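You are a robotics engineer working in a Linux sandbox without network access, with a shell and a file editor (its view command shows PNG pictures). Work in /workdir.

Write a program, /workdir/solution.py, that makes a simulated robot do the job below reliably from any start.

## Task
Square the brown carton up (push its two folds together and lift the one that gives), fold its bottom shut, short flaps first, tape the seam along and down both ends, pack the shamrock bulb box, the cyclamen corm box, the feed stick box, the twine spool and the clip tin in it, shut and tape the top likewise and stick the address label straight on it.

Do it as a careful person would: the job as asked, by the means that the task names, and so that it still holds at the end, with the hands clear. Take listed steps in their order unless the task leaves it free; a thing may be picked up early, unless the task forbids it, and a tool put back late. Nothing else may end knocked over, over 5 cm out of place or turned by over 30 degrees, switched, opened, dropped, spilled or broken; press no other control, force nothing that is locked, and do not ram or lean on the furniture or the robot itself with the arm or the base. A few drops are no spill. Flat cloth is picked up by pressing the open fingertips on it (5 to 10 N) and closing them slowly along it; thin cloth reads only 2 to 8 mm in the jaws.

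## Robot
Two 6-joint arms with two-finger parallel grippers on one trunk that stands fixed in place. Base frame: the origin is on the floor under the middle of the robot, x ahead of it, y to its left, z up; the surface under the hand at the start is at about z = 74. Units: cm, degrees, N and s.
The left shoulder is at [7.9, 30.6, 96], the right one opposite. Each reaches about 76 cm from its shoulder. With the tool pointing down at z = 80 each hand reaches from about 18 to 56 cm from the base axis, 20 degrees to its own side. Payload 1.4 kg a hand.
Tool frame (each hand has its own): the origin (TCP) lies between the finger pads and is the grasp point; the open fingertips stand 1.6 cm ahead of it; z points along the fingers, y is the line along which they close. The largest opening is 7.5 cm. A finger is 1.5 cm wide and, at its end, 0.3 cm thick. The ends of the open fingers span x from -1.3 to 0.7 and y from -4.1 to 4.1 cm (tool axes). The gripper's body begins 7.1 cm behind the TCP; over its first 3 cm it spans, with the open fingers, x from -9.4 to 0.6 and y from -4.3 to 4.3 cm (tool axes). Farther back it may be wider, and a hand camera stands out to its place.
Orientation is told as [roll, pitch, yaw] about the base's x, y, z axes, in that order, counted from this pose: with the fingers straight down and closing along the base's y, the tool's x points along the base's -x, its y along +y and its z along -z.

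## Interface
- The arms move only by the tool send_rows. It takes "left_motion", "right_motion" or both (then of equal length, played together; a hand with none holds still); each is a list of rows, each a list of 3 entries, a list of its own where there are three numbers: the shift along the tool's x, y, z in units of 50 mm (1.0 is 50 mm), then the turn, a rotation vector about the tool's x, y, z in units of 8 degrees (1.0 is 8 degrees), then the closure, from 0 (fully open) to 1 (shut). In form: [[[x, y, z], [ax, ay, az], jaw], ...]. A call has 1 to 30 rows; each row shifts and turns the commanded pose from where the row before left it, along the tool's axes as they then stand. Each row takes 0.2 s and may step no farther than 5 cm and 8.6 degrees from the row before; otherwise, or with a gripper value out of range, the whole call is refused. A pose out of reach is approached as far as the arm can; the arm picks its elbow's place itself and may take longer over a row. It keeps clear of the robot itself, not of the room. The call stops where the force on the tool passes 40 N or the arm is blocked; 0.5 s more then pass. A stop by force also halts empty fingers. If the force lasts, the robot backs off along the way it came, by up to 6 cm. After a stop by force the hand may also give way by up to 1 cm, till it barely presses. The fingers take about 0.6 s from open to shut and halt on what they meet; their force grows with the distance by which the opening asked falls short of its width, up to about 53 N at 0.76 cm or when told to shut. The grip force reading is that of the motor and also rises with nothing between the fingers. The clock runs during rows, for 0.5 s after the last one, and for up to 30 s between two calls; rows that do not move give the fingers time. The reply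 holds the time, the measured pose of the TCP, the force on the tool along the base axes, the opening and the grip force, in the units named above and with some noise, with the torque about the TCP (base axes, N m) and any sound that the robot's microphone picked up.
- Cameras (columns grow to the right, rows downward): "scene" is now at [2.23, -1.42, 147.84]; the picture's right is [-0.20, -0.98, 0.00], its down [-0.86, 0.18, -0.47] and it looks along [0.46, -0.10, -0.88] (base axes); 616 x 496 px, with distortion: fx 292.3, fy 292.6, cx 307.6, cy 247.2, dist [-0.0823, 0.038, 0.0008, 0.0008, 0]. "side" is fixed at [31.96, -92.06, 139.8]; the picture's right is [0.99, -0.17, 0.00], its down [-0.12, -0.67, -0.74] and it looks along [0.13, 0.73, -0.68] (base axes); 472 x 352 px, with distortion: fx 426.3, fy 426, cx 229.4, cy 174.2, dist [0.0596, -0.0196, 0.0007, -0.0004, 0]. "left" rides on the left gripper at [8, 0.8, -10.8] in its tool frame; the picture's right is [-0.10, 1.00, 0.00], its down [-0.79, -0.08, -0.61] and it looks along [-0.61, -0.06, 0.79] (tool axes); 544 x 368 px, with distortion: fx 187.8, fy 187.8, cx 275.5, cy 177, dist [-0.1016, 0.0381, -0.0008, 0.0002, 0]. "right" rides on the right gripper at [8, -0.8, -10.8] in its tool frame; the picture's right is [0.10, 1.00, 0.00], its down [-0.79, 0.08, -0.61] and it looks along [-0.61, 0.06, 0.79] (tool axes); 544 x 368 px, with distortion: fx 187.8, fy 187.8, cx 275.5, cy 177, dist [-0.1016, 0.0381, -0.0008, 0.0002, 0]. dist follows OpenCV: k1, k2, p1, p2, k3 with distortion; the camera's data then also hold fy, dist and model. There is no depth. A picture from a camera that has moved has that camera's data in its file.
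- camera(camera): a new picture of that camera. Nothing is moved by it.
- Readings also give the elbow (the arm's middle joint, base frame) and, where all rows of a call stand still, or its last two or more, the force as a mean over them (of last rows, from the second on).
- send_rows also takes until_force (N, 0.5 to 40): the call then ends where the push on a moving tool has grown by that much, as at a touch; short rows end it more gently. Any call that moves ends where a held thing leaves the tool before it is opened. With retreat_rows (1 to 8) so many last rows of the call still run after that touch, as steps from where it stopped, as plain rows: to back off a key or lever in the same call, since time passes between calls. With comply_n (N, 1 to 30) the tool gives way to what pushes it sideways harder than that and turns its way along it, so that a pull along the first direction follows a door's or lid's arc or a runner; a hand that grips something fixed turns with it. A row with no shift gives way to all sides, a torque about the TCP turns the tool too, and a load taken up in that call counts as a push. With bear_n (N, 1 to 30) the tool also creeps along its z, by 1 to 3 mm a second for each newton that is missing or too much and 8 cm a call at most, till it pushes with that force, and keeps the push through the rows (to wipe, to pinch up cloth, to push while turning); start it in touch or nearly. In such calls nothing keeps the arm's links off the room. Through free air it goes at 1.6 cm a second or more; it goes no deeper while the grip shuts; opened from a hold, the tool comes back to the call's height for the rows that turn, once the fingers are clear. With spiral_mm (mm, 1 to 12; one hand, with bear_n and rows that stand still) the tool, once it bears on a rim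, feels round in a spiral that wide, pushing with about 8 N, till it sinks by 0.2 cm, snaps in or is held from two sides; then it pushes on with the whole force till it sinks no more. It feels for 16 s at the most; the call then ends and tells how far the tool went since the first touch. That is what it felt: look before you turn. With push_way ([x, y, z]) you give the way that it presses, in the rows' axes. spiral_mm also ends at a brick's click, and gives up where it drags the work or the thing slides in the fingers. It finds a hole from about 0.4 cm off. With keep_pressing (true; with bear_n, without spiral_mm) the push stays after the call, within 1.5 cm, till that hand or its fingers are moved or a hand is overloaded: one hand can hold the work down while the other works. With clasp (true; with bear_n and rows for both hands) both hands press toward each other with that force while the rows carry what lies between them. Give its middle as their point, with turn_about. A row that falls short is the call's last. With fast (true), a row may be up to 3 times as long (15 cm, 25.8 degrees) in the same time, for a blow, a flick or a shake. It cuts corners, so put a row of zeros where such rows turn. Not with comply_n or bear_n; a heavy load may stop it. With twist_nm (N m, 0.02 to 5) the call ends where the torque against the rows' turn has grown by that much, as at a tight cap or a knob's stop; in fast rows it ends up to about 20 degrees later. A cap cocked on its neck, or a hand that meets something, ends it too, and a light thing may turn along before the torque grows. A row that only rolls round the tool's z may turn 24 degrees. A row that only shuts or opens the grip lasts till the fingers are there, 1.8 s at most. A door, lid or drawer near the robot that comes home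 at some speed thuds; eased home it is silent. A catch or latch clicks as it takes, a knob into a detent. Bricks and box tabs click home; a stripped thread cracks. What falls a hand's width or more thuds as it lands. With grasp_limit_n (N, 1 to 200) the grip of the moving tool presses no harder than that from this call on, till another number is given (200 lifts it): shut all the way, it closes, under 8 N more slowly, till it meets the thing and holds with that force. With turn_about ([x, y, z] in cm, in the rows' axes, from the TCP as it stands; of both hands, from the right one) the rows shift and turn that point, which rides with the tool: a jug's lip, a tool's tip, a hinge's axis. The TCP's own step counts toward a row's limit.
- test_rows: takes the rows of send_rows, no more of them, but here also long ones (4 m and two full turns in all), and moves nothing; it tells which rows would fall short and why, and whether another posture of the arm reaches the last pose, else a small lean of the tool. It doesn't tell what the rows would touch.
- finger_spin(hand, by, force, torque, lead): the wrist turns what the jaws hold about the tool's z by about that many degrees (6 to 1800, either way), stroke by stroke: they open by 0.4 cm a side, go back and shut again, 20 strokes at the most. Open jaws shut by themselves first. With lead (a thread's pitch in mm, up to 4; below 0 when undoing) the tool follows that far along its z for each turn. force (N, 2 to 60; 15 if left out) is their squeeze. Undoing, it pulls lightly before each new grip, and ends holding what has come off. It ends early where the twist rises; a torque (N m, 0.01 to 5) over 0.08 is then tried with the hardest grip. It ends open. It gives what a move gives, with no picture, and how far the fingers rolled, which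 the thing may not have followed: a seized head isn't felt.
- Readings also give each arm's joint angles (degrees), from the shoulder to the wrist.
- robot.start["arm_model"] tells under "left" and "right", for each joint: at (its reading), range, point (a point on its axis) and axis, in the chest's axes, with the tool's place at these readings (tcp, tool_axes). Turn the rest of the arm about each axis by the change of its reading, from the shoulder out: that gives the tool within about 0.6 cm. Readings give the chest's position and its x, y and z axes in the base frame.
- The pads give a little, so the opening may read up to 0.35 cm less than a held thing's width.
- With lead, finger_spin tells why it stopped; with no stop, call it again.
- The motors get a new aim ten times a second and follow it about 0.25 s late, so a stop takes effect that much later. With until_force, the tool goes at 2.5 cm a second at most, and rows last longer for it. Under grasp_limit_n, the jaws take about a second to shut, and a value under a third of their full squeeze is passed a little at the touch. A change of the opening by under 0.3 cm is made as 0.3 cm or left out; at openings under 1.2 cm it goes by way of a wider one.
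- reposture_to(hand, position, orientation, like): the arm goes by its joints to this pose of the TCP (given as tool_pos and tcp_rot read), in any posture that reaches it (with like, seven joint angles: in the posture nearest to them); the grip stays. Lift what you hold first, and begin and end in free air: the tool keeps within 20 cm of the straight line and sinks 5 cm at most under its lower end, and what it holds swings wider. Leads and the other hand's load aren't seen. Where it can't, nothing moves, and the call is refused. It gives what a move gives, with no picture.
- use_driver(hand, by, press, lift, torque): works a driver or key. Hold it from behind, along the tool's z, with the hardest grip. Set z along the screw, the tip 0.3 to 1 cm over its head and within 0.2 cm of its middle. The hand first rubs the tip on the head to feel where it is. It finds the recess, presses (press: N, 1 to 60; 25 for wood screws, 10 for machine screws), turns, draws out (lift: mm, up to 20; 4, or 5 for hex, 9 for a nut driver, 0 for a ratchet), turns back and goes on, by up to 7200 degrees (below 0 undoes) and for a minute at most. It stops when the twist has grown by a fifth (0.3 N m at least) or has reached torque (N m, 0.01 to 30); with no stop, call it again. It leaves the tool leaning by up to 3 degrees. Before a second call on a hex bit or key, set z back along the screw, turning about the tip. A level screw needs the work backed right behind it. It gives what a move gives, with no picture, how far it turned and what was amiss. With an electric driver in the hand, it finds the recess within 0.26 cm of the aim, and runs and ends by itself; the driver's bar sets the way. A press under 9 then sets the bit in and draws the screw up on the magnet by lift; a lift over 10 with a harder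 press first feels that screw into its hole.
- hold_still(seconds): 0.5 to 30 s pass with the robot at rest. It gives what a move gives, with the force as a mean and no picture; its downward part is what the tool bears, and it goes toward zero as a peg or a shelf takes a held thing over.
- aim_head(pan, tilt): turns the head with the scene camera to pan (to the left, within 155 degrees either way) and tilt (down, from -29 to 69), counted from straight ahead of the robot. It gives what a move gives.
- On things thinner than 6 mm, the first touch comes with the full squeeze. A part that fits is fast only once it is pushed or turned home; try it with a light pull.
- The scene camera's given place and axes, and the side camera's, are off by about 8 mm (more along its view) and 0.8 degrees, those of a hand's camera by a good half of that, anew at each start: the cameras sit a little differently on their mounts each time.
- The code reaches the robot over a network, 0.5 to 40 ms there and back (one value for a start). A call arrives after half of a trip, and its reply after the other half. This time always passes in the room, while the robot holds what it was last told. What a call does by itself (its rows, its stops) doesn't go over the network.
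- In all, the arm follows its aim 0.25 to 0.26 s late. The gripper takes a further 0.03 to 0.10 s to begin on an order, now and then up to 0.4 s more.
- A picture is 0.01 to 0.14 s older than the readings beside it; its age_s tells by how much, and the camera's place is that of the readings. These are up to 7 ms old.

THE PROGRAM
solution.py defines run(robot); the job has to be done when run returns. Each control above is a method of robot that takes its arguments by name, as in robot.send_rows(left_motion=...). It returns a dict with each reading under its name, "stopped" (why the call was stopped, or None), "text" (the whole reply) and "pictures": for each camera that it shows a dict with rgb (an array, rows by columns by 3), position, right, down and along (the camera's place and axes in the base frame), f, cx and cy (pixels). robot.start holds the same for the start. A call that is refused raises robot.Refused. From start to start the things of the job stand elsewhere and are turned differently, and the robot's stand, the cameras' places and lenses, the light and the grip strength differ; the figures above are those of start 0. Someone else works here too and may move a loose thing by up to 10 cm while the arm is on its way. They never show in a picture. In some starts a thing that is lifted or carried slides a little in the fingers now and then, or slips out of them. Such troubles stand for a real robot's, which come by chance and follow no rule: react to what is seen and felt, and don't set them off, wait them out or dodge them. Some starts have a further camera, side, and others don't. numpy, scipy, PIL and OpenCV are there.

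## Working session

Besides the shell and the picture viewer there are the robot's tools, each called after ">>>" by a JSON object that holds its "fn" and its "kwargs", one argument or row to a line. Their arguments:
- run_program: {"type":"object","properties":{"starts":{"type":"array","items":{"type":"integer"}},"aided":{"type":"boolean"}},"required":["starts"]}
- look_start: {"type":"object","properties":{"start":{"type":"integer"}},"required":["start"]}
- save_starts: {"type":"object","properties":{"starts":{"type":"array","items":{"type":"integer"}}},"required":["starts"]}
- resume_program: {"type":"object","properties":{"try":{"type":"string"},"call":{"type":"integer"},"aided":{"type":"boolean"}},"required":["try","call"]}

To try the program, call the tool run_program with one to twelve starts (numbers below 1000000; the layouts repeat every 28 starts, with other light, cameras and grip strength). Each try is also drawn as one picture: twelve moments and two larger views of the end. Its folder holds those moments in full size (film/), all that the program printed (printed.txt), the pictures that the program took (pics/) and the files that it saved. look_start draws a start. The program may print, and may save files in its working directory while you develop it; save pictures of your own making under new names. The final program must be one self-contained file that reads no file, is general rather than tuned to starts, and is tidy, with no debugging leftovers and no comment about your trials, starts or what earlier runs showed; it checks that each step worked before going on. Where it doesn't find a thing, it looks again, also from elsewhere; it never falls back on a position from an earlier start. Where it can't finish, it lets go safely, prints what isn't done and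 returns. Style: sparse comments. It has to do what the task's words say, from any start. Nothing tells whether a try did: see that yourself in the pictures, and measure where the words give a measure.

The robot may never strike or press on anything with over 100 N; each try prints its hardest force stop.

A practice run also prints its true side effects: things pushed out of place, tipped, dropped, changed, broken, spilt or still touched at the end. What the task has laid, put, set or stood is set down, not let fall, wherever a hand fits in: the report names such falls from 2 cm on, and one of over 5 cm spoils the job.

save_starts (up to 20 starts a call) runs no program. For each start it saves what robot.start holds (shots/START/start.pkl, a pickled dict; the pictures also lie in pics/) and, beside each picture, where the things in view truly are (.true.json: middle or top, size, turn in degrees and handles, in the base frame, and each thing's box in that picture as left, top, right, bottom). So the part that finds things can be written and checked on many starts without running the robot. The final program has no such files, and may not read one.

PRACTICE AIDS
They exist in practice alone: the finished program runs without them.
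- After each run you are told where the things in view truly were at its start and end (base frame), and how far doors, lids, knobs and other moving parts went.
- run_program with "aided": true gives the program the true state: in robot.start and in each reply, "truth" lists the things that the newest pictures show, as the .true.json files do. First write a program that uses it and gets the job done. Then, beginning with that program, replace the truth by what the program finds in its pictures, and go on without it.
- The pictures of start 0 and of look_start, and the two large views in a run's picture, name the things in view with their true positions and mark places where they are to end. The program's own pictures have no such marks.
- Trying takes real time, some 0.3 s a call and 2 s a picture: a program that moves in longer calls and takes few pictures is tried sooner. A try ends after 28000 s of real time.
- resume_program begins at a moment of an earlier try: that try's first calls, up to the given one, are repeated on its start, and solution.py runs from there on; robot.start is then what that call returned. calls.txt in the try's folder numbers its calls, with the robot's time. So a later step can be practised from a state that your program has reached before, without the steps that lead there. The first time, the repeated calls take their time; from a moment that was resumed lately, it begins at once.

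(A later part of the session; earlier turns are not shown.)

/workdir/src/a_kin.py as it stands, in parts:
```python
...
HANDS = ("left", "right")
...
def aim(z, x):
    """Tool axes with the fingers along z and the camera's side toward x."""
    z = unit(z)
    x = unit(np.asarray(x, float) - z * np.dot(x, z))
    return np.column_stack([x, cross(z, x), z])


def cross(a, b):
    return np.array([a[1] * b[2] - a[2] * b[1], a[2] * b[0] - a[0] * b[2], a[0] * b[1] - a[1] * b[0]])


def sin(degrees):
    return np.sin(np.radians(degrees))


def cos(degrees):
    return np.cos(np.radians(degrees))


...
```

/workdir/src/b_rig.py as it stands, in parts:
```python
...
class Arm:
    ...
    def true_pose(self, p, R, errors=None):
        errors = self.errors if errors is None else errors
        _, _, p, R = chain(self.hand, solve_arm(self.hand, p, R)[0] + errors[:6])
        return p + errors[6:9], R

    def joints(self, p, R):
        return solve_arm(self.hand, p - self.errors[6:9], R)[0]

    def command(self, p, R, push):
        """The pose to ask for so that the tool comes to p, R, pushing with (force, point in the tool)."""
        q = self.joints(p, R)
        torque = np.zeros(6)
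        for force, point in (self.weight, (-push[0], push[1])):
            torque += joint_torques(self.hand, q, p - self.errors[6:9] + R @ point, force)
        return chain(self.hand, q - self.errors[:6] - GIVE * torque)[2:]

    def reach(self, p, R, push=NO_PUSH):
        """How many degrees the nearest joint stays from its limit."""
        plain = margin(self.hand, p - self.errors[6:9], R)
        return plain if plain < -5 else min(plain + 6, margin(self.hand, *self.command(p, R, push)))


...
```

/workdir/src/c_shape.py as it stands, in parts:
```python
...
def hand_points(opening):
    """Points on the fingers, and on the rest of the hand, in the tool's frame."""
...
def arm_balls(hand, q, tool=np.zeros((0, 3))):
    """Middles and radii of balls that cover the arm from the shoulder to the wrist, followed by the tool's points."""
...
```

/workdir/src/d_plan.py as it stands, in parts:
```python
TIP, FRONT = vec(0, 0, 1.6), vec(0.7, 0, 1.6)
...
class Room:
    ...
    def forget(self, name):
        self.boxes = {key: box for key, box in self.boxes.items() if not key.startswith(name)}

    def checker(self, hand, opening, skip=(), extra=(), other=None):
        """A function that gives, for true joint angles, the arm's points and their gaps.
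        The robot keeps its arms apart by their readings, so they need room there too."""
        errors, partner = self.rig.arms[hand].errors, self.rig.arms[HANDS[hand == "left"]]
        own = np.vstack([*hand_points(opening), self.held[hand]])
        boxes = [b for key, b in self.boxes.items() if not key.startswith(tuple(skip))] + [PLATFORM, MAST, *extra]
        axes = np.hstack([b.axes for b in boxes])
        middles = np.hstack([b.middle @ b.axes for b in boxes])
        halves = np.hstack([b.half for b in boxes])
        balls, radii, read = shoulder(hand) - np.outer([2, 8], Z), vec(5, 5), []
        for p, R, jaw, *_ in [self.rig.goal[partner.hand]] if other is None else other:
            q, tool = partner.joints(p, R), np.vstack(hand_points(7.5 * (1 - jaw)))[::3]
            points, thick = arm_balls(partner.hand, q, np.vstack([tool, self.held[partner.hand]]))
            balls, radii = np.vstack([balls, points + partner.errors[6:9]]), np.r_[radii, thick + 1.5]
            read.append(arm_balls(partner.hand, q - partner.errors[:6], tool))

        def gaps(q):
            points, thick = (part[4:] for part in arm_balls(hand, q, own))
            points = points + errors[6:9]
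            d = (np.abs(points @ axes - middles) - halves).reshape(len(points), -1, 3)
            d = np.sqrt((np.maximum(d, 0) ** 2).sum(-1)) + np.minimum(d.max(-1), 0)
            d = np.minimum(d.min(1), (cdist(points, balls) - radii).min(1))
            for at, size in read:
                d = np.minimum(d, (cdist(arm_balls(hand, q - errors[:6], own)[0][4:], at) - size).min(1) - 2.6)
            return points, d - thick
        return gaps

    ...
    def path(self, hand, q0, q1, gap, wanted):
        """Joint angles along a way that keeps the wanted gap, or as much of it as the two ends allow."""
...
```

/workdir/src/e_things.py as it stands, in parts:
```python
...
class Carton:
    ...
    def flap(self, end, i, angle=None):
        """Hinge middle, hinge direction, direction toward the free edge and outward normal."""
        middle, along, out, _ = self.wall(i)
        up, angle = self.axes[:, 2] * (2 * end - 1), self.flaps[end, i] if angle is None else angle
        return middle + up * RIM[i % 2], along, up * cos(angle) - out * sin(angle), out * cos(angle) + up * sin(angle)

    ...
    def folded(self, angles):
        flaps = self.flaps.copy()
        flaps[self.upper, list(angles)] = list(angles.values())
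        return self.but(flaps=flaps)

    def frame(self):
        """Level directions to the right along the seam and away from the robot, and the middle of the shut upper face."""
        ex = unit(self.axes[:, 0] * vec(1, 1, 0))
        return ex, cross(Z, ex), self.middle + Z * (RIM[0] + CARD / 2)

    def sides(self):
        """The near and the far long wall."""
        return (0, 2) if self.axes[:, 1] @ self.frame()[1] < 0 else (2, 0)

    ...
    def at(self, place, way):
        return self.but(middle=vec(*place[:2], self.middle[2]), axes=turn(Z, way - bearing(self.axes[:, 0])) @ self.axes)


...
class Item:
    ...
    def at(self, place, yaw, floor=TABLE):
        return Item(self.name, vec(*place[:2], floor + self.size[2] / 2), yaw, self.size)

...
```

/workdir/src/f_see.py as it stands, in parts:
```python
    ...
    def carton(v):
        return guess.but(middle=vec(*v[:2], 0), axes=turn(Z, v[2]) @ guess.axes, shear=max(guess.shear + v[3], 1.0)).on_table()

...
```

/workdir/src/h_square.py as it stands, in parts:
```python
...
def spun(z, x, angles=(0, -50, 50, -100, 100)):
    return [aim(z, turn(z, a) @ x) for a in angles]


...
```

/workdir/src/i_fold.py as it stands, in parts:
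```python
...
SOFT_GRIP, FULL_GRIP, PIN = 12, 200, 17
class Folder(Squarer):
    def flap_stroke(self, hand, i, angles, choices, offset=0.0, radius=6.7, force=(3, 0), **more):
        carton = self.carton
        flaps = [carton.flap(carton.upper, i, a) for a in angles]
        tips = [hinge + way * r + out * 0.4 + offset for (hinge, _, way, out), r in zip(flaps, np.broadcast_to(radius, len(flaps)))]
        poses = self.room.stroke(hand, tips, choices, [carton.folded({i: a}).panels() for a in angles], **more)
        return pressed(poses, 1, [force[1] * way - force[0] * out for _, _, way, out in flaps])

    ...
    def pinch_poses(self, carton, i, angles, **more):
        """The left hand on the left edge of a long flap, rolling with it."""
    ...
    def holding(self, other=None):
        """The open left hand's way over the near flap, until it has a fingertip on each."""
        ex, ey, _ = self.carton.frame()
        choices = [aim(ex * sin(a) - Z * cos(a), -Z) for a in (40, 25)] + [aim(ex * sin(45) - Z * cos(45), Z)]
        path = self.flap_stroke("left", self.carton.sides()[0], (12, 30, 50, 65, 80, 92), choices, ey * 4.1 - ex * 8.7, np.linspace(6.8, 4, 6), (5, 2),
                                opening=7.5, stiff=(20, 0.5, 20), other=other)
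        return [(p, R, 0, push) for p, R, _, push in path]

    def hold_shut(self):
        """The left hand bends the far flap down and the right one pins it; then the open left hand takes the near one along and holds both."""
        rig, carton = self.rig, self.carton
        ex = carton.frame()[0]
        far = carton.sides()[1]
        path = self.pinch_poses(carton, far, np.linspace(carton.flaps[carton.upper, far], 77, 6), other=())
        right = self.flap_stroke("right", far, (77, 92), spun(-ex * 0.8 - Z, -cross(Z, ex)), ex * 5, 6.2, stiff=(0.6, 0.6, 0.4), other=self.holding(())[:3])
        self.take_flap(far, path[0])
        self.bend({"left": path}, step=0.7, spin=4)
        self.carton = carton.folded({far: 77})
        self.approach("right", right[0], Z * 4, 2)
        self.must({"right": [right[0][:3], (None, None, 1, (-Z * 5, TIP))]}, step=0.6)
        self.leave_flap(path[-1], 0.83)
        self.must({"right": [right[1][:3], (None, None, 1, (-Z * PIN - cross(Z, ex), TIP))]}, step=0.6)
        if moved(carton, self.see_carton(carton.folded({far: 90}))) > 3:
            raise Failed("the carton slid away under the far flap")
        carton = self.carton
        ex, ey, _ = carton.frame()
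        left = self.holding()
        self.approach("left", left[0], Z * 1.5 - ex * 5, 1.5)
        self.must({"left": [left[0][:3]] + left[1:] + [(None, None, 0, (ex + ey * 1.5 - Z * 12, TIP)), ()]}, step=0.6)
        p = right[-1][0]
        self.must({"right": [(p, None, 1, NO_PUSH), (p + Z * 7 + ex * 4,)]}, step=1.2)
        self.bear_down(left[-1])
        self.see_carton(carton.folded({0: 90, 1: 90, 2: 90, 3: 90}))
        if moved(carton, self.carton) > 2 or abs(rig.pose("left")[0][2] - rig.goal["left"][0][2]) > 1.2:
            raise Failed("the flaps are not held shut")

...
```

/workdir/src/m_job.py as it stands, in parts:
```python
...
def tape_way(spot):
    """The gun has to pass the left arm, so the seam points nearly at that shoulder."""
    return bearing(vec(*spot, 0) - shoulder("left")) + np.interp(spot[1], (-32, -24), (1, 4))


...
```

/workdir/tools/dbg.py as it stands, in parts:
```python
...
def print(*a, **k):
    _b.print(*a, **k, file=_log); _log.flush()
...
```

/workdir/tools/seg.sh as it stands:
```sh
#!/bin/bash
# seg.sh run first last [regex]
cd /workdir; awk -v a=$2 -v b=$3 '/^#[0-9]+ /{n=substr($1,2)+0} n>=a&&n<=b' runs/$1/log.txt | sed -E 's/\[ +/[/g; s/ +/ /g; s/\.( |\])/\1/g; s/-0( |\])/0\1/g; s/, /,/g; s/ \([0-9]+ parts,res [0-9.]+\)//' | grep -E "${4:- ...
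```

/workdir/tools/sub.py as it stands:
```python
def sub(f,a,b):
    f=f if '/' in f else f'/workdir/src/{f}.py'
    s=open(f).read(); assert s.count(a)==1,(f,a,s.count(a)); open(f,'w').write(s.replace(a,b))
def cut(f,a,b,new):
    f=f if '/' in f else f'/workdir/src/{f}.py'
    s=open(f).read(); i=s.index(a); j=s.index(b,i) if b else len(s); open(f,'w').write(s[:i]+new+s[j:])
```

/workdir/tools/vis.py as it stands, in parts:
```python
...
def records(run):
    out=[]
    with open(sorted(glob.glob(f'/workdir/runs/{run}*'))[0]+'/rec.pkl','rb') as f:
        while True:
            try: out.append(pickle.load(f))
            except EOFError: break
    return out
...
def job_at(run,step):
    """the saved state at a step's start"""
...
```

```bash
cd /workdir && cat > /tmp/v13.py <<'E'
exec(open('/workdir/tools/vis.py').read())
from multiprocessing import Pool
def raw(J,l,r):
    A={}
    for h,(p,R,jaw,*_) in zip(HANDS,(l,r)):
        a=J.rig.arms[h]; A[h]=arm_balls(h,a.joints(p,R)-a.errors[:6],np.vstack(hand_points(7.5*(1-jaw))))
    return (cdist(A['left'][0],A['right'][0])-A['left'][1][:,None]-A['right'][1]).min()
def one(a):
    run,step=a
    J,rs=job_at(run,step); c=J.carton=J.carton.at(J.spot,tape_way(J.spot)); ex=c.frame()[0]; far=c.sides()[1]; J.room.forget('gun'); J.room.forget('item')
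    out=f'{run} {step} {J.spot} '
    for off in OFFS:
        J.carton=c
        right=J.flap_stroke("right",far,(77,92),spun(-ex*0.8-Z,-cross(Z,ex)),ex*off,6.2,stiff=(0.6,0.6,0.4),other=J.holding(())[:3]); c1=J.room.cost
        J.rig.goal['right']=list(right[1]); J.carton=c.folded({far:90}); left=J.holding()
        out+=f"| {off}: cr{c1:4.1f} cl{J.room.cost:4.1f} raw {min(raw(J,l,right[1]) for l in left):.1f} lean {np.degrees(np.arccos(-left[0][1][2,2])):.0f} q0 {J.rig.arms['right'].joints(*right[1][:2])[0]:.0f} "
    return out
OFFS=(5,7,9)
with Pool(2) as p: print('\n'.join(p.map(one,[(r,s) for r in ('111_start5','111_start27','111_start24','111_start13','108_start10','111_start7') for s in (4,8)])))
E
python3 /tmp/v13.py
```

```text
111_start5 4 [ 43.5 -17. ] | 5: cr12.1 cl 0.0 raw 5.1 lean 40 q0 -2 | 7: cr 0.8 cl 0.0 raw 4.6 lean 40 q0 12 | 9: cr 3.9 cl 0.0 raw 6.3 lean 40 q0 -5 
111_start5 8 [ 43.5 -17. ] | 5: cr 1.3 cl 0.0 raw 3.4 lean 35 q0 10 | 7: cr 0.5 cl 0.0 raw 4.6 lean 40 q0 13 | 9: cr 0.4 cl 0.0 raw 5.1 lean 40 q0 -2 
111_start27 4 [ 44.83 -17.  ] | 5: cr 1.1 cl 0.0 raw 4.7 lean 40 q0 9 | 7: cr 1.1 cl 0.0 raw 4.6 lean 40 q0 12 | 9: cr 0.9 cl 0.0 raw 4.6 lean 39 q0 8 
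111_start27 8 [ 44.83 -17.  ] | 5: cr 0.7 cl 0.0 raw 5.3 lean 40 q0 7 | 7: cr 0.5 cl 0.0 raw 5.3 lean 40 q0 3 | 9: cr 0.8 cl 0.0 raw 4.6 lean 41 q0 9 
111_start24 4 [ 43.5 -20. ] | 5: cr 0.4 cl 0.0 raw 8.4 lean 40 q0 1 | 7: cr 0.4 cl 0.0 raw 8.4 lean 40 q0 -0 | 9: cr 0.7 cl 0.0 raw 4.7 lean 40 q0 10 
111_start24 8 [ 43.5 -20. ] | 5: cr 0.4 cl 0.0 raw 7.8 lean 40 q0 2 | 7: cr 0.2 cl 0.0 raw 8.9 lean 40 q0 -1 | 9: cr 0.3 cl 0.0 raw 8.6 lean 40 q0 -3 
111_start13 4 [ 41. -17.] | 5: cr 0.2 cl 0.0 raw 7.3 lean 40 q0 5 | 7: cr 0.7 cl 0.0 raw 5.4 lean 40 q0 16 | 9: cr 0.5 cl 0.0 raw 7.8 lean 40 q0 5 
111_start13 8 [ 41. -17.] | 5: cr 0.1 cl 0.0 raw 7.8 lean 40 q0 6 | 7: cr 0.1 cl 0.0 raw 8.6 lean 40 q0 2 | 9: cr 0.2 cl 0.0 raw 7.7 lean 40 q0 6 
108_start10 4 [ 43.5 -24. ] | 5: cr 1.0 cl 0.0 raw 5.7 lean 40 q0 -2 | 7: cr 1.2 cl 0.0 raw 4.8 lean 40 q0 -2 | 9: cr 4.3 cl 0.0 raw 4.6 lean 44 q0 5 
108_start10 8 [ 43.5 -24. ] | 5: cr 0.5 cl 0.0 raw 5.6 lean 40 q0 -2 | 7: cr 0.7 cl 0.0 raw 5.8 lean 40 q0 -3 | 9: cr 0.7 cl 0.0 raw 5.5 lean 40 q0 -5 
111_start7 4 [ 44.7 -17. ] | 5: cr 0.4 cl 0.0 raw 5.8 lean 40 q0 5 | 7: cr 1.0 cl 0.0 raw 4.4 lean 38 q0 9 | 9: cr 1.5 cl 0.0 raw 4.6 lean 39 q0 7 
111_start7 8 [ 44.7 -17. ] | 5: cr 0.5 cl 0.0 raw 5.2 lean 40 q0 7 | 7: cr 0.5 cl 0.0 raw 5.0 lean 40 q0 6 | 9: cr 0.5 cl 0.0 raw 6.8 lean 40 q0 -3 
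```

```bash
cd /workdir && python3 - <<'E'
import sys; sys.path.insert(0,'tools')
from sub import *
sub('d_plan','extra=(), other=None):','extra=(), other=None, apart=2.6):')
sub('d_plan','''The robot keeps its arms apart by their readings, so they need room there too."""''','''The robot keeps its arms apart by their commands, so they need room there too, and more when they press."""''')
sub('d_plan','.min(1) - 2.6)','.min(1) - apart)')
sub('i_fold','''opening=7.5, stiff=(20, 0.5, 20), other=other)''','''opening=7.5, stiff=(20, 0.5, 20), other=other, apart=4)''')
sub('i_fold','''        right = self.flap_stroke("right", far, (77, 92), spun(-ex * 0.8 - Z, -cross(Z, ex)), ex * 5, 6.2, stiff=(0.6, 0.6, 0.4), other=self.holding(())[:3])
''','''        right = self.pinning()
''')
sub('i_fold','''    def hold_shut(self):''','''    def pinning(self):
        """The right fingertips' way down on the far flap, where that arm leaves room for the left hand."""
        ex, ey, _ = self.carton.frame()
        more = dict(stiff=(0.6, 0.6, 0.4), other=self.holding(())[:3], apart=4.3)
        plans = [(self.flap_stroke("right", self.carton.sides()[1], (77, 92), spun(-ex * 0.8 - Z, -ey), ex * s, 6.2, **more), self.room.cost + s / 5)
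                 for s in (5, 7, 9)]
        return min(plans, key=lambda plan: plan[1])[0]

    def hold_shut(self):''')
E
grep -n "def spun" -A4 src/*.py
python3 - <<'E'
s=open('/tmp/v13.py').read()
a=s.index('    for off in OFFS'); b=s.index('    return out')
s=s[:a]+'''    t=__import__('time').process_time(); right=J.pinning(); t=__import__('time').process_time()-t
    J.rig.goal['right']=list(right[1]); J.carton=c.folded({far:90}); left=J.holding(); a=J.rig.arms['right']
    cm=lambda h,x: J.rig.arms[h].true_pose(*J.rig.arms[h].command(x[0],x[1],x[3]))+(x[2],)
    r=cm('right',(*right[1][:3],(-Z*PIN,TIP)))
    out+=f"s {(right[1][0]+right[1][1]@TIP-c.middle)@ex:.0f} cl{J.room.cost:4.1f} raw {min(raw(J,l,right[1]) for l in left):.1f} cmd {min(raw(J,cm('left',l),r) for l in left):.1f} lean {np.degrees(np.arccos(-left[0][1][2,2])):.0f} q {a.joints(*right[1][:2]).round()} z {right[1][1][:,2]} m {a.reach(*right[1][:2],(-Z*PIN,TIP)):.0f} t{t:.1f}"
'''+s[b:]
open('/tmp/v14.py','w').write(s)
E
python3 /tmp/v14.py
```

```text
src/h_square.py:12:def spun(z, x, angles=(0, -50, 50, -100, 100)):
src/h_square.py-13-    return [aim(z, turn(z, a) @ x) for a in angles]
src/h_square.py-14-
src/h_square.py-15-
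src/h_square.py-16-def swept_zones(poses, opening):
111_start5 4 [ 43.5 -17. ] s 9 cl 0.0 raw 8.0 cmd 10.3 lean 40 q [-9. 56. 51. 75. 61.  2.] z [ 0.12  0.87 -0.48] m 19 t1.4
111_start5 8 [ 43.5 -17. ] s 7 cl 0.0 raw 6.3 cmd 6.3 lean 40 q [  8.  47.  66.  60.  19. -29.] z [ 0.08  0.33 -0.94] m 30 t1.3
111_start27 4 [ 44.83 -17.  ] s 7 cl 0.0 raw 6.3 cmd 4.8 lean 40 q [  8.  38.  62.  61.  14. -23.] z [ 0.27  0.28 -0.92] m 18 t1.5
111_start27 8 [ 44.83 -17.  ] s 5 cl 0.0 raw 5.6 cmd 5.9 lean 39 q [ 10.  51.  58.  69.  21. -66.] z [-0.02  0.37 -0.93] m 16 t1.5
111_start24 4 [ 43.5 -20. ] s 5 cl 0.0 raw 6.5 cmd 7.6 lean 40 q [  4.  35.  66.  75.  27. -54.] z [ 0.02  0.46 -0.89] m 16 t1.2
111_start24 8 [ 43.5 -20. ] s 5 cl 0.0 raw 8.2 cmd 9.1 lean 40 q [  1.  52.  60.  75.  32. -39.] z [-0.11  0.52 -0.85] m 19 t1.3
111_start13 4 [ 41. -17.] s 5 cl 0.0 raw 7.4 cmd 8.3 lean 40 q [  6.  38.  64.  80.  32. -32.] z [-0.08  0.53 -0.84] m 14 t1.1
111_start13 8 [ 41. -17.] s 5 cl 0.0 raw 8.0 cmd 8.0 lean 40 q [  6.  53.  60.  80.  32. -36.] z [-0.24  0.5  -0.83] m 14 t1.0
108_start10 4 [ 43.5 -24. ] s 5 cl 0.0 raw 6.0 cmd 6.5 lean 40 q [ -4.  36.  68.  68.  31. -45.] z [ 0.17  0.51 -0.84] m 14 t1.4
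108_start10 8 [ 43.5 -24. ] s 7 cl 0.0 raw 6.4 cmd 6.6 lean 40 q [ -6.  52.  59.  67.  30. -32.] z [ 0.08  0.49 -0.87] m 18 t1.4
111_start7 4 [ 44.7 -17. ] s 9 cl 0.0 raw 6.0 cmd 5.5 lean 40 q [ 7. 40. 58. 66.  9. -7.] z [ 0.25  0.18 -0.95] m 19 t1.5
111_start7 8 [ 44.7 -17. ] s 7 cl 0.0 raw 6.0 cmd 6.4 lean 42 q [ 2. 58. 50. 72. 27. -9.] z [-0.01  0.46 -0.89] m 20 t1.3
```

```bash
cd /workdir && python3 - <<'E'
import sys; sys.path.insert(0,'tools')
from sub import *
sub('i_fold','''        more = dict(stiff=(0.6, 0.6, 0.4), other=self.holding(())[:3], apart=4.3)
        plans = [(self.flap_stroke("right", self.carton.sides()[1], (77, 92), spun(-ex * 0.8 - Z, -ey), ex * s, 6.2, **more), self.room.cost + s / 5)
''','''        more = dict(stiff=(1.2, 1.2, 0.4), other=self.holding(())[:3], apart=4)
        plans = [(self.flap_stroke("right", self.carton.sides()[1], (77, 92), spun(-ex * 0.7 - Z, -ey), ex * s, 6.2, **more), self.room.cost + s / 5)
''')
E
python3 /tmp/v14.py; W=220 tools/seg.sh 111_start7 455 470;  W=220 tools/seg.sh 111_start27 608 618
```

```text
111_start5 4 [ 43.5 -17. ] s 5 cl 0.1 raw 5.9 cmd 6.6 lean 54 q [  5.  39.  62.  68.  31. -23.] z [ 0.11  0.52 -0.85] m 21 t1.5
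111_start5 8 [ 43.5 -17. ] s 9 cl 0.0 raw 6.0 cmd 7.2 lean 41 q [-4. 63. 47. 73. 39.  9.] z [ 0.01  0.62 -0.78] m 21 t1.4
111_start27 4 [ 44.83 -17.  ] s 9 cl 0.0 raw 5.9 cmd 7.2 lean 50 q [  2.  46.  51.  69.  31. -41.] z [ 0.19  0.53 -0.83] m 12 t1.3
111_start27 8 [ 44.83 -17.  ] s 5 cl 0.0 raw 5.7 cmd 5.8 lean 42 q [ 12.  50.  59.  69.  18. -74.] z [-0.03  0.31 -0.95] m 15 t1.5
111_start24 4 [ 43.5 -20. ] s 5 cl 0.0 raw 6.8 cmd 7.3 lean 40 q [  4.  38.  61.  75.  20. -15.] z [ 0.06  0.34 -0.94] m 17 t1.2
111_start24 8 [ 43.5 -20. ] s 5 cl 0.0 raw 8.3 cmd 8.7 lean 40 q [  0.  54.  58.  75.  29. -18.] z [-0.1   0.49 -0.87] m 19 t1.3
111_start13 4 [ 41. -17.] s 7 cl 0.0 raw 7.4 cmd 8.2 lean 40 q [  6.  38.  62.  80.  28. -43.] z [-0.05  0.46 -0.88] m 14 t1.2
111_start13 8 [ 41. -17.] s 5 cl 0.0 raw 5.5 cmd 8.0 lean 40 q [  9.  47.  67.  80.  31. -83.] z [-0.29  0.47 -0.83] m 14 t1.2
108_start10 4 [ 43.5 -24. ] s 5 cl 0.0 raw 6.0 cmd 6.0 lean 40 q [ -2.  35.  68.  68.  26. -48.] z [ 0.17  0.43 -0.89] m 13 t1.4
108_start10 8 [ 43.5 -24. ] s 5 cl 0.0 raw 6.0 cmd 6.0 lean 41 q [ -2.  51.  61.  67.  21. -16.] z [ 0.04  0.36 -0.93] m 19 t1.4
111_start7 4 [ 44.7 -17. ] s 9 cl 0.3 raw 5.3 cmd 5.0 lean 36 q [ 8. 41. 55. 68.  6. -0.] z [ 0.24  0.14 -0.96] m 18 t1.5
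111_start7 8 [ 44.7 -17. ] s 7 cl 0.0 raw 5.9 cmd 5.7 lean 41 q [ 11.  50.  58.  74.  16. -87.] z [-0.1   0.27 -0.96] m 16 t1.4
#455 1140s carry<bring | l p[35.1 -6.9 81 ] e[0 0 0] a0 F[-2 0 -2] o4.76 | r p[53.7 -27.7 81.3] e[0.1 -0.2 0.1] a0 F[-8 3 1] o0.0
#456 1142s carry<bring | l p[33.2 -4.7 83.3] e[0.1 0 -0.2] a0 F[1 -3 -4] o4.76 | r p[53.4 -28.8 83.2] e[-2.3 0.9 -0.5] a1 F[-4 2 0] o0.0
#457 SEE carry<bring carton [44.5 -17.2 79.3] way -45.3 shear 90 fits 0.71/0.00
 carton [44.5 -17.1 79.2] moved[0 0.1 -0.1] turned[0 0 -1] shear 91 flaps [[90,90,90,90],[0,84,32,87]]
#458 1146s go<approach | l p[39.1 0.4 93.5] e[-0.2 0 -0.4] a0 F[0 1 -2] o5.27
#459 SEE take_flap<hold_shut carton [44.4 -17.2 79.3] way -45.1 shear 90 fits 0.69/0.00
 carton [44.5 -17.1 79.2] moved[0.1 0.1 -0.1] turned[0 0 -1] shear 91 flaps [[90,90,90,90],[0,84,32,87]]
#460 1148s take_flap<hold_shut | l p[42.8 -3.3 91.3] e[-0.3 0.2 -0.1] a1 F[-3 2 1] o5.27
#461 1149s take_flap<hold_shut | l p[42.9 -3.4 91.5] e[-0.2 0.1 0.1] a0 F[-1 1 1] o0.25
 >> #462 left hand out of reach,approached as far as the arm can: row 24 (row 24: the arm would meet the robot's body; short by 0.3 cm and 3.0 degrees)
#462 1155s bend<hold_shut | l p[38.2 -8.4 86.6] e[-0.1 -0.1 0.7] a6 F[-1 1 3] o0.28
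#463 1159s go<approach | r p[49.9 -19.3 91.7] e[-0.1 0.1 0 ] a0 F[10 1 2] o0.0
#464 1162s hold_shut<tape_seam | r p[50 -19.5 87.5] e[0 -0.1 -0.2] a0 F[2 1 4] o0.0
#465 1163s leave_flap<hold_shut | l p[38.3 -8 86.5] e[0.1 0.2 0.6] a5 F[0 0 -2] o1.27
#466 1165s leave_flap<hold_shut | l p[34.4 -6 86.8] e[0.2 0.4 0.4] a6 F[1 -2 1] o1.27
#467 1168s hold_shut<tape_seam | r p[49.8 -19.8 85.8] e[-0.1 -0.2 -0.2] a1 F[2 1 16] o0.0
#468 SEE hold_shut<tape_seam carton [43.2 -18.7 79.3] way -53.0 shear 90 fits 0.58/0.00
 carton [43.2 -18.7 79.2] moved[0 0 0] turned[0 0 0] shear 90 flaps [[90,90,90,90],[90,90,29,90]]
Trouble in shutting and taping the top: the carton slid away under the far flap.
#469 1169s let_go<recover | l p[34.5 -5.6 87.3] e[0.1 0.4 0.5] a5 F[0 -2 2] o1.27 | r p[49.8 -19.6 86.5] e[0 0.2 0.7] a1 F[1 -2 3] o0.0
#470 1170s let_go<recover | l p[33.6 -4.6 90.3] e[0.4 0.7 0.5] a6 F[1 -1 -4] o1.27
#608 1432s take_flap<hold_shut | l p[43.3 -3.4 91.6] e[0 0 0.2] a0 F[-2 2 1] o5.26
#609 1433s take_flap<hold_shut | l p[43.5 -3.4 91.7] e[0.1 -0.1 0.3] a0 F[-1 1 0] o0.26
 >> #610 left hand out of reach,approached as far as the arm can: row 23 (row 23: the arm would meet the robot's body; short by 0.4 cm and 4.0 degrees)
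#610 1438s bend<hold_shut | l p[38.5 -8.3 86.4] e[0 -0.1 0.4] a5 F[0 -1 4] o0.26
#611 1443s go<approach | r p[50.2 -19.1 91.5] e[0 0 -0.2] a1 F[-2 -1 -1] o0.0
#612 1446s hold_shut<tape_seam | r p[50 -19.4 87.5] e[-0.1 -0.2 -0.2] a1 F[0 0 2] o0.0
#613 1446s leave_flap<hold_shut | l p[38.5 -8 86.4] e[0 0.2 0.4] a4 F[0 0 3] o1.26
#614 1448s leave_flap<hold_shut | l p[34.8 -5.8 86.5] e[0.3 0.5 0.1] a4 F[1 -1 -1] o1.26
#615 1451s hold_shut<tape_seam | r p[49.8 -19.7 85.9] e[-0.2 -0.4 -0.2] a1 F[1 2 17] o0.0
#616 SEE hold_shut<tape_seam carton [43.3 -18.2 79.3] way -52.7 shear 90 fits 0.61/0.00
 carton [43.2 -18.2 79.3] moved[-0.1 0 0 ] turned[0 0 0] shear 90 flaps [[90,90,90,90],[90,90,29,90]]
Trouble in shutting and taping the top: the carton slid away under the far flap.
#617 1452s let_go<recover | l p[34.9 -5.4 86.8] e[0.2 0.4 0.3] a4 F[-1 -2 -1] o1.26 | r p[49.9 -19.3 86.4] e[0.1 0.4 0.4] a1 F[-4 0 4] o0.0
#618 1453s let_go<recover | r p[50 -19.5 89.6] e[0.2 0.5 -0.2] a1 F[-4 0 -2] o0.0
```

```bash
cd /workdir && cat > /tmp/v15.py <<'E'
import glob,re,numpy as np
for f in sorted(glob.glob('/workdir/runs/1[01][81]_*/log.txt')):
    prev=None; out=[]
    for l in open(f):
        m=re.match(r'#(\d+) SEE (\S+) carton \[\s*(\S+)\s+(\S+)\s+(\S+)\s*\] way (\S+)',l)
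        if m:
            v=np.array([float(m[k]) for k in (3,4,5,6)])
            if prev and prev[0]=='take_flap<hold_shut' and m[2]=='hold_shut<tape_seam':
                a=np.radians(prev[1][3]); d=v-prev[1]
                out.append(f"{'T' if v[2]<82 else 'B'}({prev[1][0]:.0f},{prev[1][1]:.0f}) s{d[0]*np.cos(a)+d[1]*np.sin(a):.1f} t{-d[0]*np.sin(a)+d[1]*np.cos(a):.1f} a{d[3]:.0f}")
            prev=(m[2],v)
    print(f.split('/')[-2],' | '.join(out))
E
python3 /tmp/v15.py
```

```text
101_start9 
108_start1 B(44,-17) s0.5 t-0.9 a-1 | T(42,-18) s0.5 t-1.1 a-3
108_start10 B(42,-24) s0.3 t-0.5 a-1 | T(43,-24) s0.6 t-0.6 a0
108_start12 B(44,-18) s0.6 t-0.2 a-0 | T(44,-17) s-1.8 t-7.1 a-29 | T(44,-17) s0.9 t-0.2 a5
108_start14 B(43,-17) s0.3 t-0.7 a-0 | T(43,-18) s0.3 t-1.6 a-6 | T(43,-18) s0.3 t-0.7 a-3
108_start15 B(43,-17) s0.2 t-0.6 a-0 | T(43,-18) s0.6 t-0.9 a-3
108_start16 B(43,-20) s0.4 t-0.3 a-1 | T(43,-19) s0.3 t-1.6 a-7
108_start18 B(43,-18) s0.1 t-0.6 a-1 | T(44,-18) s0.6 t-1.7 a-6 | T(43,-17) s0.5 t-1.2 a-6 | T(43,-17) s0.2 t-1.3 a-7
108_start19 B(43,-18) s0.6 t-0.3 a0
108_start21 B(43,-17) s0.4 t-0.6 a-1 | T(43,-18) s0.4 t-1.0 a-4
108_start23 B(43,-18) s0.4 t-0.2 a-1
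108_start4 B(43,-17) s0.4 t-0.6 a0 | T(43,-18) s0.3 t-1.5 a-5
108_start5 B(43,-17) s0.4 t-0.8 a1
111_start13 B(41,-17) s0.5 t-0.3 a0 | T(40,-17) s0.4 t-1.2 a-4
111_start19 B(43,-18) s0.4 t-0.4 a0 | T(43,-18) s0.7 t-0.3 a0
111_start2 B(44,-18) s0.5 t-0.8 a-0
111_start20 B(40,-28) s0.2 t-0.5 a-1
111_start23 B(43,-18) s0.5 t-0.6 a-1 | T(43,-17) s0.6 t-1.1 a-4
111_start24 B(42,-21) s0.3 t-0.6 a-1 | T(43,-20) s0.4 t-1.1 a-4
111_start25 B(43,-18) s0.4 t-0.8 a-1 | T(42,-18) s0.5 t-1.0 a-3
111_start26 B(43,-18) s0.4 t-0.7 a-1 | T(44,-17) s0.4 t-0.6 a-2
111_start27 B(44,-18) s0.3 t-0.8 a-0 | T(45,-17) s-0.1 t-1.8 a-8 | T(44,-18) s0.3 t-0.4 a3
111_start5 B(44,-17) s0.5 t-0.8 a1 | B(44,-17) s0.8 t0.1 a2 | B(44,-17) s0.8 t0.0 a1 | B(44,-17) s0.6 t0.0 a2 | T(42,-18) s0.6 t-0.0 a3
111_start7 B(44,-18) s0.3 t-0.8 a-1 | T(44,-17) s0.2 t-1.9 a-8 | T(44,-18) s0.7 t-0.5 a4
111_start8 B(43,-17) s0.6 t-0.4 a-1 | T(42,-18) s0.5 t-0.8 a-3
```

```bash
cd /workdir && cat > /tmp/v16.py <<'E'
exec(open('/workdir/tools/vis.py').read())
run,a,b=sys.argv[1],int(sys.argv[2]),int(sys.argv[3])
rs=records(run)
for n in range(a,b+1):
    T={t['name']:t for t in rs[n][2].get('truth',[])}; t=T.get('brown carton inside')
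    print(n,rs[n][0][:4],t and (t['top'],t['yaw'],t.get('tilt')),[ (k.split()[2],v['now']) for k,v in T.items() if 'top flap' in k])
E
python3 /tmp/v16.py 111_start7 459 468; python3 /tmp/v16.py 111_start27 608 616
```

```text
459 came ([44.6, -17.2, 74.8], -46.0, None) [('right', 83.9), ('left', 87.0), ('back', 32.1)]
460 send ([44.6, -17.2, 74.8], -46.0, None) [('right', 83.9), ('left', 87.0), ('front', -1.3), ('back', 32.1)]
461 send ([44.5, -17.5, 74.8], -45.0, None) [('right', 83.9), ('left', 87.0), ('front', 1.1), ('back', 32.1)]
462 send ([43.2, -18.7, 74.8], -53.0, None) [('left', 88.7), ('right', 88.7), ('front', 72.4), ('back', 29.1)]
463 send ([43.2, -18.7, 74.8], -53.0, None) [('left', 88.7), ('front', 72.5), ('right', 88.7), ('back', 29.1)]
464 send ([43.2, -18.7, 74.8], -53.0, None) [('left', 88.7), ('front', 72.8), ('right', 88.8), ('back', 29.1)]
465 send ([43.2, -18.7, 74.8], -53.0, None) [('front', 72.8), ('left', 88.7), ('right', 88.8), ('back', 29.1)]
466 send ([43.2, -18.7, 74.8], -53.0, None) [('front', 72.8), ('right', 88.8), ('left', 88.7), ('back', 29.1)]
467 send ([43.2, -18.7, 74.8], -53.0, None) [('front', 90.3), ('right', 90.0), ('left', 90.0), ('back', 29.1)]
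468 came ([43.2, -18.7, 74.8], -53.0, None) [('front', 90.3), ('right', 90.0), ('left', 90.0), ('back', 29.1)]
608 send ([44.8, -17.0, 74.8], -46.0, None) [('right', 84.1), ('left', 86.7), ('front', -0.5), ('back', 31.6)]
609 send ([44.6, -17.3, 74.8], -45.0, None) [('right', 84.1), ('front', 1.0), ('left', 86.7), ('back', 31.6)]
610 send ([43.2, -18.2, 74.8], -53.0, None) [('left', 88.8), ('right', 88.8), ('front', 73.7), ('back', 29.4)]
611 send ([43.2, -18.2, 74.8], -53.0, None) [('left', 88.8), ('front', 73.8), ('right', 88.8), ('back', 29.4)]
612 send ([43.2, -18.2, 74.8], -53.0, None) [('left', 88.8), ('front', 74.0), ('right', 88.8), ('back', 29.4)]
613 send ([43.2, -18.2, 74.8], -53.0, None) [('left', 88.8), ('front', 73.5), ('right', 88.8), ('back', 29.4)]
614 send ([43.2, -18.2, 74.8], -53.0, None) [('front', 73.4), ('right', 88.8), ('left', 88.8), ('back', 29.4)]
615 send ([43.2, -18.2, 74.8], -53.0, None) [('front', 90.3), ('right', 90.0), ('left', 90.0), ('back', 29.4)]
616 came ([43.2, -18.2, 74.8], -53.0, None) [('front', 90.3), ('right', 90.0), ('left', 90.0), ('back', 29.4)]
```

```bash
cd /workdir && cat > /tmp/v17.py <<'E'
exec(open('/workdir/tools/vis.py').read())
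from multiprocessing import Pool
def one(a):
    run,step=a
    J,rs=job_at(run,step); c=J.carton=J.carton.at(J.spot,tape_way(J.spot)); ex=c.frame()[0]; far=c.sides()[1]; J.room.forget('gun'); J.room.forget('item')
    an=np.linspace(0,77,6); path=J.pinch_poses(c,far,an,other=()); a=J.rig.arms['left']
    dips=[np.degrees(np.arctan2(-R[:,2]@c.flap(c.upper,far,x)[2],R[:,2]@ex)) for (p,R,*_),x in zip(path,an)]
    g=J.room.checker('left',.4,(),(),())(a.joints(*path[-1][:2]))
    return f"{run} {step} {J.spot} c{J.room.cost:.1f} dips {np.round(dips)} m {[round(a.reach(*x[:2])) for x in path]} q {a.joints(*path[-1][:2]).round()} gap {g[1].min():.1f}@{g[1].argmin()} {g[0][g[1].argmin()]}"
with Pool(2) as p: print('\n'.join(p.map(one,[(r,s) for r in ('111_start7','111_start27','111_start19','108_start18','108_start10','111_start13') for s in (4,8)])))
E
python3 /tmp/v17.py
```

```text
111_start7 4 [ 44.7 -17. ] c0.4 dips [10. 10. 10. 10. 10. 11.] m [46, 45, 43, 35, 25, 15] q [-64.  32. 133. -72.  28.  76.] gap 6.9@6 [19.23  5.06 96.45]
111_start7 8 [ 44.7 -17. ] c11.4 dips [25. 25. 25. 25. 15. 20.] m [51, 50, 49, 42, 14, 9] q [-66.  50. 125. -78.  39.  73.] gap 0.5@6 [19.01  2.5  89.37]
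111_start27 4 [ 44.83 -17.  ] c0.5 dips [10. 10. 10. 10. 10. 12.] m [44, 43, 42, 35, 24, 15] q [-65.  31. 134. -71.  30.  76.] gap 7.1@6 [19.35  4.92 96.55]
111_start27 8 [ 44.83 -17.  ] c12.3 dips [25. 25. 25. 25. 15. 20.] m [49, 48, 48, 41, 14, 8] q [-67.  49. 126. -78.  40.  73.] gap 0.7@6 [19.25  2.62 89.33]
111_start19 4 [ 43.5 -17. ] c0.7 dips [10. 10. 10. 10. 10. 13.] m [45, 43, 41, 33, 22, 14] q [-65.  30. 134. -70.  31.  75.] gap 7.0@6 [18.23  4.89 96.72]
111_start19 8 [ 43.5 -17. ] c13.6 dips [25. 25. 25. 25. 17. 28.] m [49, 48, 47, 39, 13, 12] q [-69.  48. 123. -71.  48.  71.] gap 0.4@6 [17.99  0.67 89.93]
108_start18 4 [ 44.06 -17.  ] c0.4 dips [10. 10. 10. 10. 10. 10.] m [47, 46, 44, 37, 27, 16] q [-63.  32. 133. -72.  26.  76.] gap 6.7@6 [18.67  5.6  96.33]
108_start18 8 [ 44.06 -17.  ] c11.3 dips [25. 25. 25. 25. 14. 21.] m [52, 51, 50, 43, 14, 12] q [-66.  50. 124. -76.  40.  73.] gap 0.3@6 [18.42  2.32 89.54]
108_start10 4 [ 43.5 -24. ] c0.4 dips [10. 10. 10. 10. 10. 10.] m [54, 52, 47, 40, 32, 21] q [-66.  37. 122. -67.  25.  76.] gap 7.0@6 [19.7   0.37 96.32]
108_start10 8 [ 43.5 -24. ] c6.5 dips [10. 10. 10. 10. 10. 14.] m [35, 34, 29, 23, 16, 13] q [-67.  53. 117. -75.  30.  75.] gap 0.5@6 [19.6  -0.95 88.72]
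111_start13 4 [ 41. -17.] c0.4 dips [10. 10. 10. 10.  9. 10.] m [44, 42, 40, 37, 26, 15] q [-64.  30. 137. -75.  25.  76.] gap 6.4@6 [16.64  6.31 96.35]
111_start13 8 [ 41. -17.] c14.4 dips [25. 25. 25. 25. 15. 26.] m [48, 46, 45, 42, 14, 15] q [-69.  48. 126. -75.  44.  71.] gap 0.0@6 [16.    2.08 90.05]
```

```bash
cd /workdir && cat > /tmp/v18.py <<'E'
exec(open('/workdir/tools/vis.py').read())
from multiprocessing import Pool
def one(run):
    J,rs=job_at(run,8); c=J.carton=J.carton.at(J.spot,tape_way(J.spot)); ex=c.frame()[0]; far=c.sides()[1]; J.room.forget('gun'); J.room.forget('item'); a=J.rig.arms['left']
    out=f'{run} {J.spot}\n'
    for dip in (0,8,16,24,32):
        out+=f'  {dip}:'
        for x in (46,55,62,68,73,77):
            hinge,_,way,_=c.flap(1,far,x); R=aim(ex*cos(dip)-way*sin(dip),-way); p=hinge+way*7-ex*10.8
            g=J.room.checker('left',.4,(),(),())(a.joints(p,R))
            out+=f" | {x} m{a.reach(p,R):3.0f} g{g[1].min():4.1f}"
        out+='\n'
    return out
with Pool(2) as p: print(''.join(p.map(one,('111_start7','111_start19','111_start13','108_start10'))))
E
python3 /tmp/v18.py
```

```text
111_start7 [ 44.7 -17. ]
  0: | 46 m -1 g 4.6 | 55 m -3 g 3.2 | 62 m -5 g 2.1 | 68 m -6 g 1.3 | 73 m -7 g 0.7 | 77 m -8 g 0.4
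  8: | 46 m 12 g 6.2 | 55 m  8 g 4.3 | 62 m  4 g 2.8 | 68 m  1 g 1.5 | 73 m -2 g 0.6 | 77 m -4 g-0.1
  16: | 46 m 25 g 8.2 | 55 m 20 g 5.9 | 62 m 15 g 4.0 | 68 m 10 g 2.3 | 73 m  6 g 0.9 | 77 m  3 g-0.0
  24: | 46 m 40 g10.0 | 55 m 33 g 7.6 | 62 m 26 g 5.4 | 68 m 20 g 3.4 | 73 m 15 g 1.7 | 77 m 11 g 0.4
  32: | 46 m 51 g 9.5 | 55 m 45 g 8.5 | 62 m 40 g 6.7 | 68 m 33 g 4.7 | 73 m 26 g 2.8 | 77 m 21 g 1.2
111_start19 [ 43.5 -17. ]
  0: | 46 m -4 g 4.0 | 55 m -7 g 2.6 | 62 m -9 g 1.5 | 68 m -7 g 0.5 | 73 m -8 g-0.1 | 77 m -9 g-0.5
  8: | 46 m  9 g 5.8 | 55 m  4 g 3.9 | 62 m  0 g 2.3 | 68 m -3 g 1.0 | 73 m -6 g-0.1 | 77 m -8 g-0.8
  16: | 46 m 22 g 7.8 | 55 m 16 g 5.5 | 62 m 11 g 3.6 | 68 m  6 g 1.8 | 73 m  2 g 0.4 | 77 m -1 g-0.7
  24: | 46 m 37 g 9.5 | 55 m 29 g 7.3 | 62 m 23 g 5.1 | 68 m 17 g 3.0 | 73 m 12 g 1.3 | 77 m  7 g-0.1
  32: | 46 m 51 g 9.0 | 55 m 44 g 7.9 | 62 m 37 g 6.2 | 68 m 29 g 4.1 | 73 m 23 g 2.4 | 77 m 17 g 0.7
111_start13 [ 41. -17.]
  0: | 46 m -1 g 3.1 | 55 m -3 g 1.6 | 62 m -7 g 0.3 | 68 m -9 g-0.8 | 73 m-10 g-1.6 | 77 m-12 g-2.2
  8: | 46 m 12 g 5.1 | 55 m  8 g 3.1 | 62 m  4 g 1.5 | 68 m  0 g 0.1 | 73 m -2 g-1.1 | 77 m -6 g-2.1
  16: | 46 m 26 g 7.2 | 55 m 19 g 4.9 | 62 m 14 g 3.0 | 68 m 10 g 1.2 | 73 m  6 g-0.3 | 77 m  2 g-1.5
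  24: | 46 m 40 g 8.3 | 55 m 33 g 6.5 | 62 m 26 g 4.5 | 68 m 20 g 2.5 | 73 m 15 g 0.8 | 77 m 10 g-0.7
  32: | 46 m 51 g 7.8 | 55 m 45 g 6.5 | 62 m 40 g 5.1 | 68 m 32 g 3.2 | 73 m 25 g 1.6 | 77 m 20 g 0.2
108_start10 [ 43.5 -24. ]
  0: | 46 m  9 g 5.2 | 55 m  7 g 3.8 | 62 m  5 g 2.7 | 68 m  3 g 1.9 | 73 m  2 g 1.4 | 77 m  1 g 1.1
  8: | 46 m 20 g 6.7 | 55 m 17 g 4.7 | 62 m 13 g 3.2 | 68 m 11 g 2.0 | 73 m  8 g 1.0 | 77 m  6 g 0.4
  16: | 46 m 33 g 8.4 | 55 m 28 g 6.1 | 62 m 23 g 4.2 | 68 m 19 g 2.5 | 73 m 16 g 1.2 | 77 m 13 g 0.2
  24: | 46 m 47 g 8.7 | 55 m 40 g 7.7 | 62 m 34 g 5.5 | 68 m 29 g 3.4 | 73 m 24 g 1.8 | 77 m 20 g 0.5
  32: | 46 m 55 g 8.2 | 55 m 49 g 7.4 | 62 m 45 g 6.6 | 68 m 41 g 4.6 | 73 m 35 g 2.7 | 77 m 29 g 1.1
```

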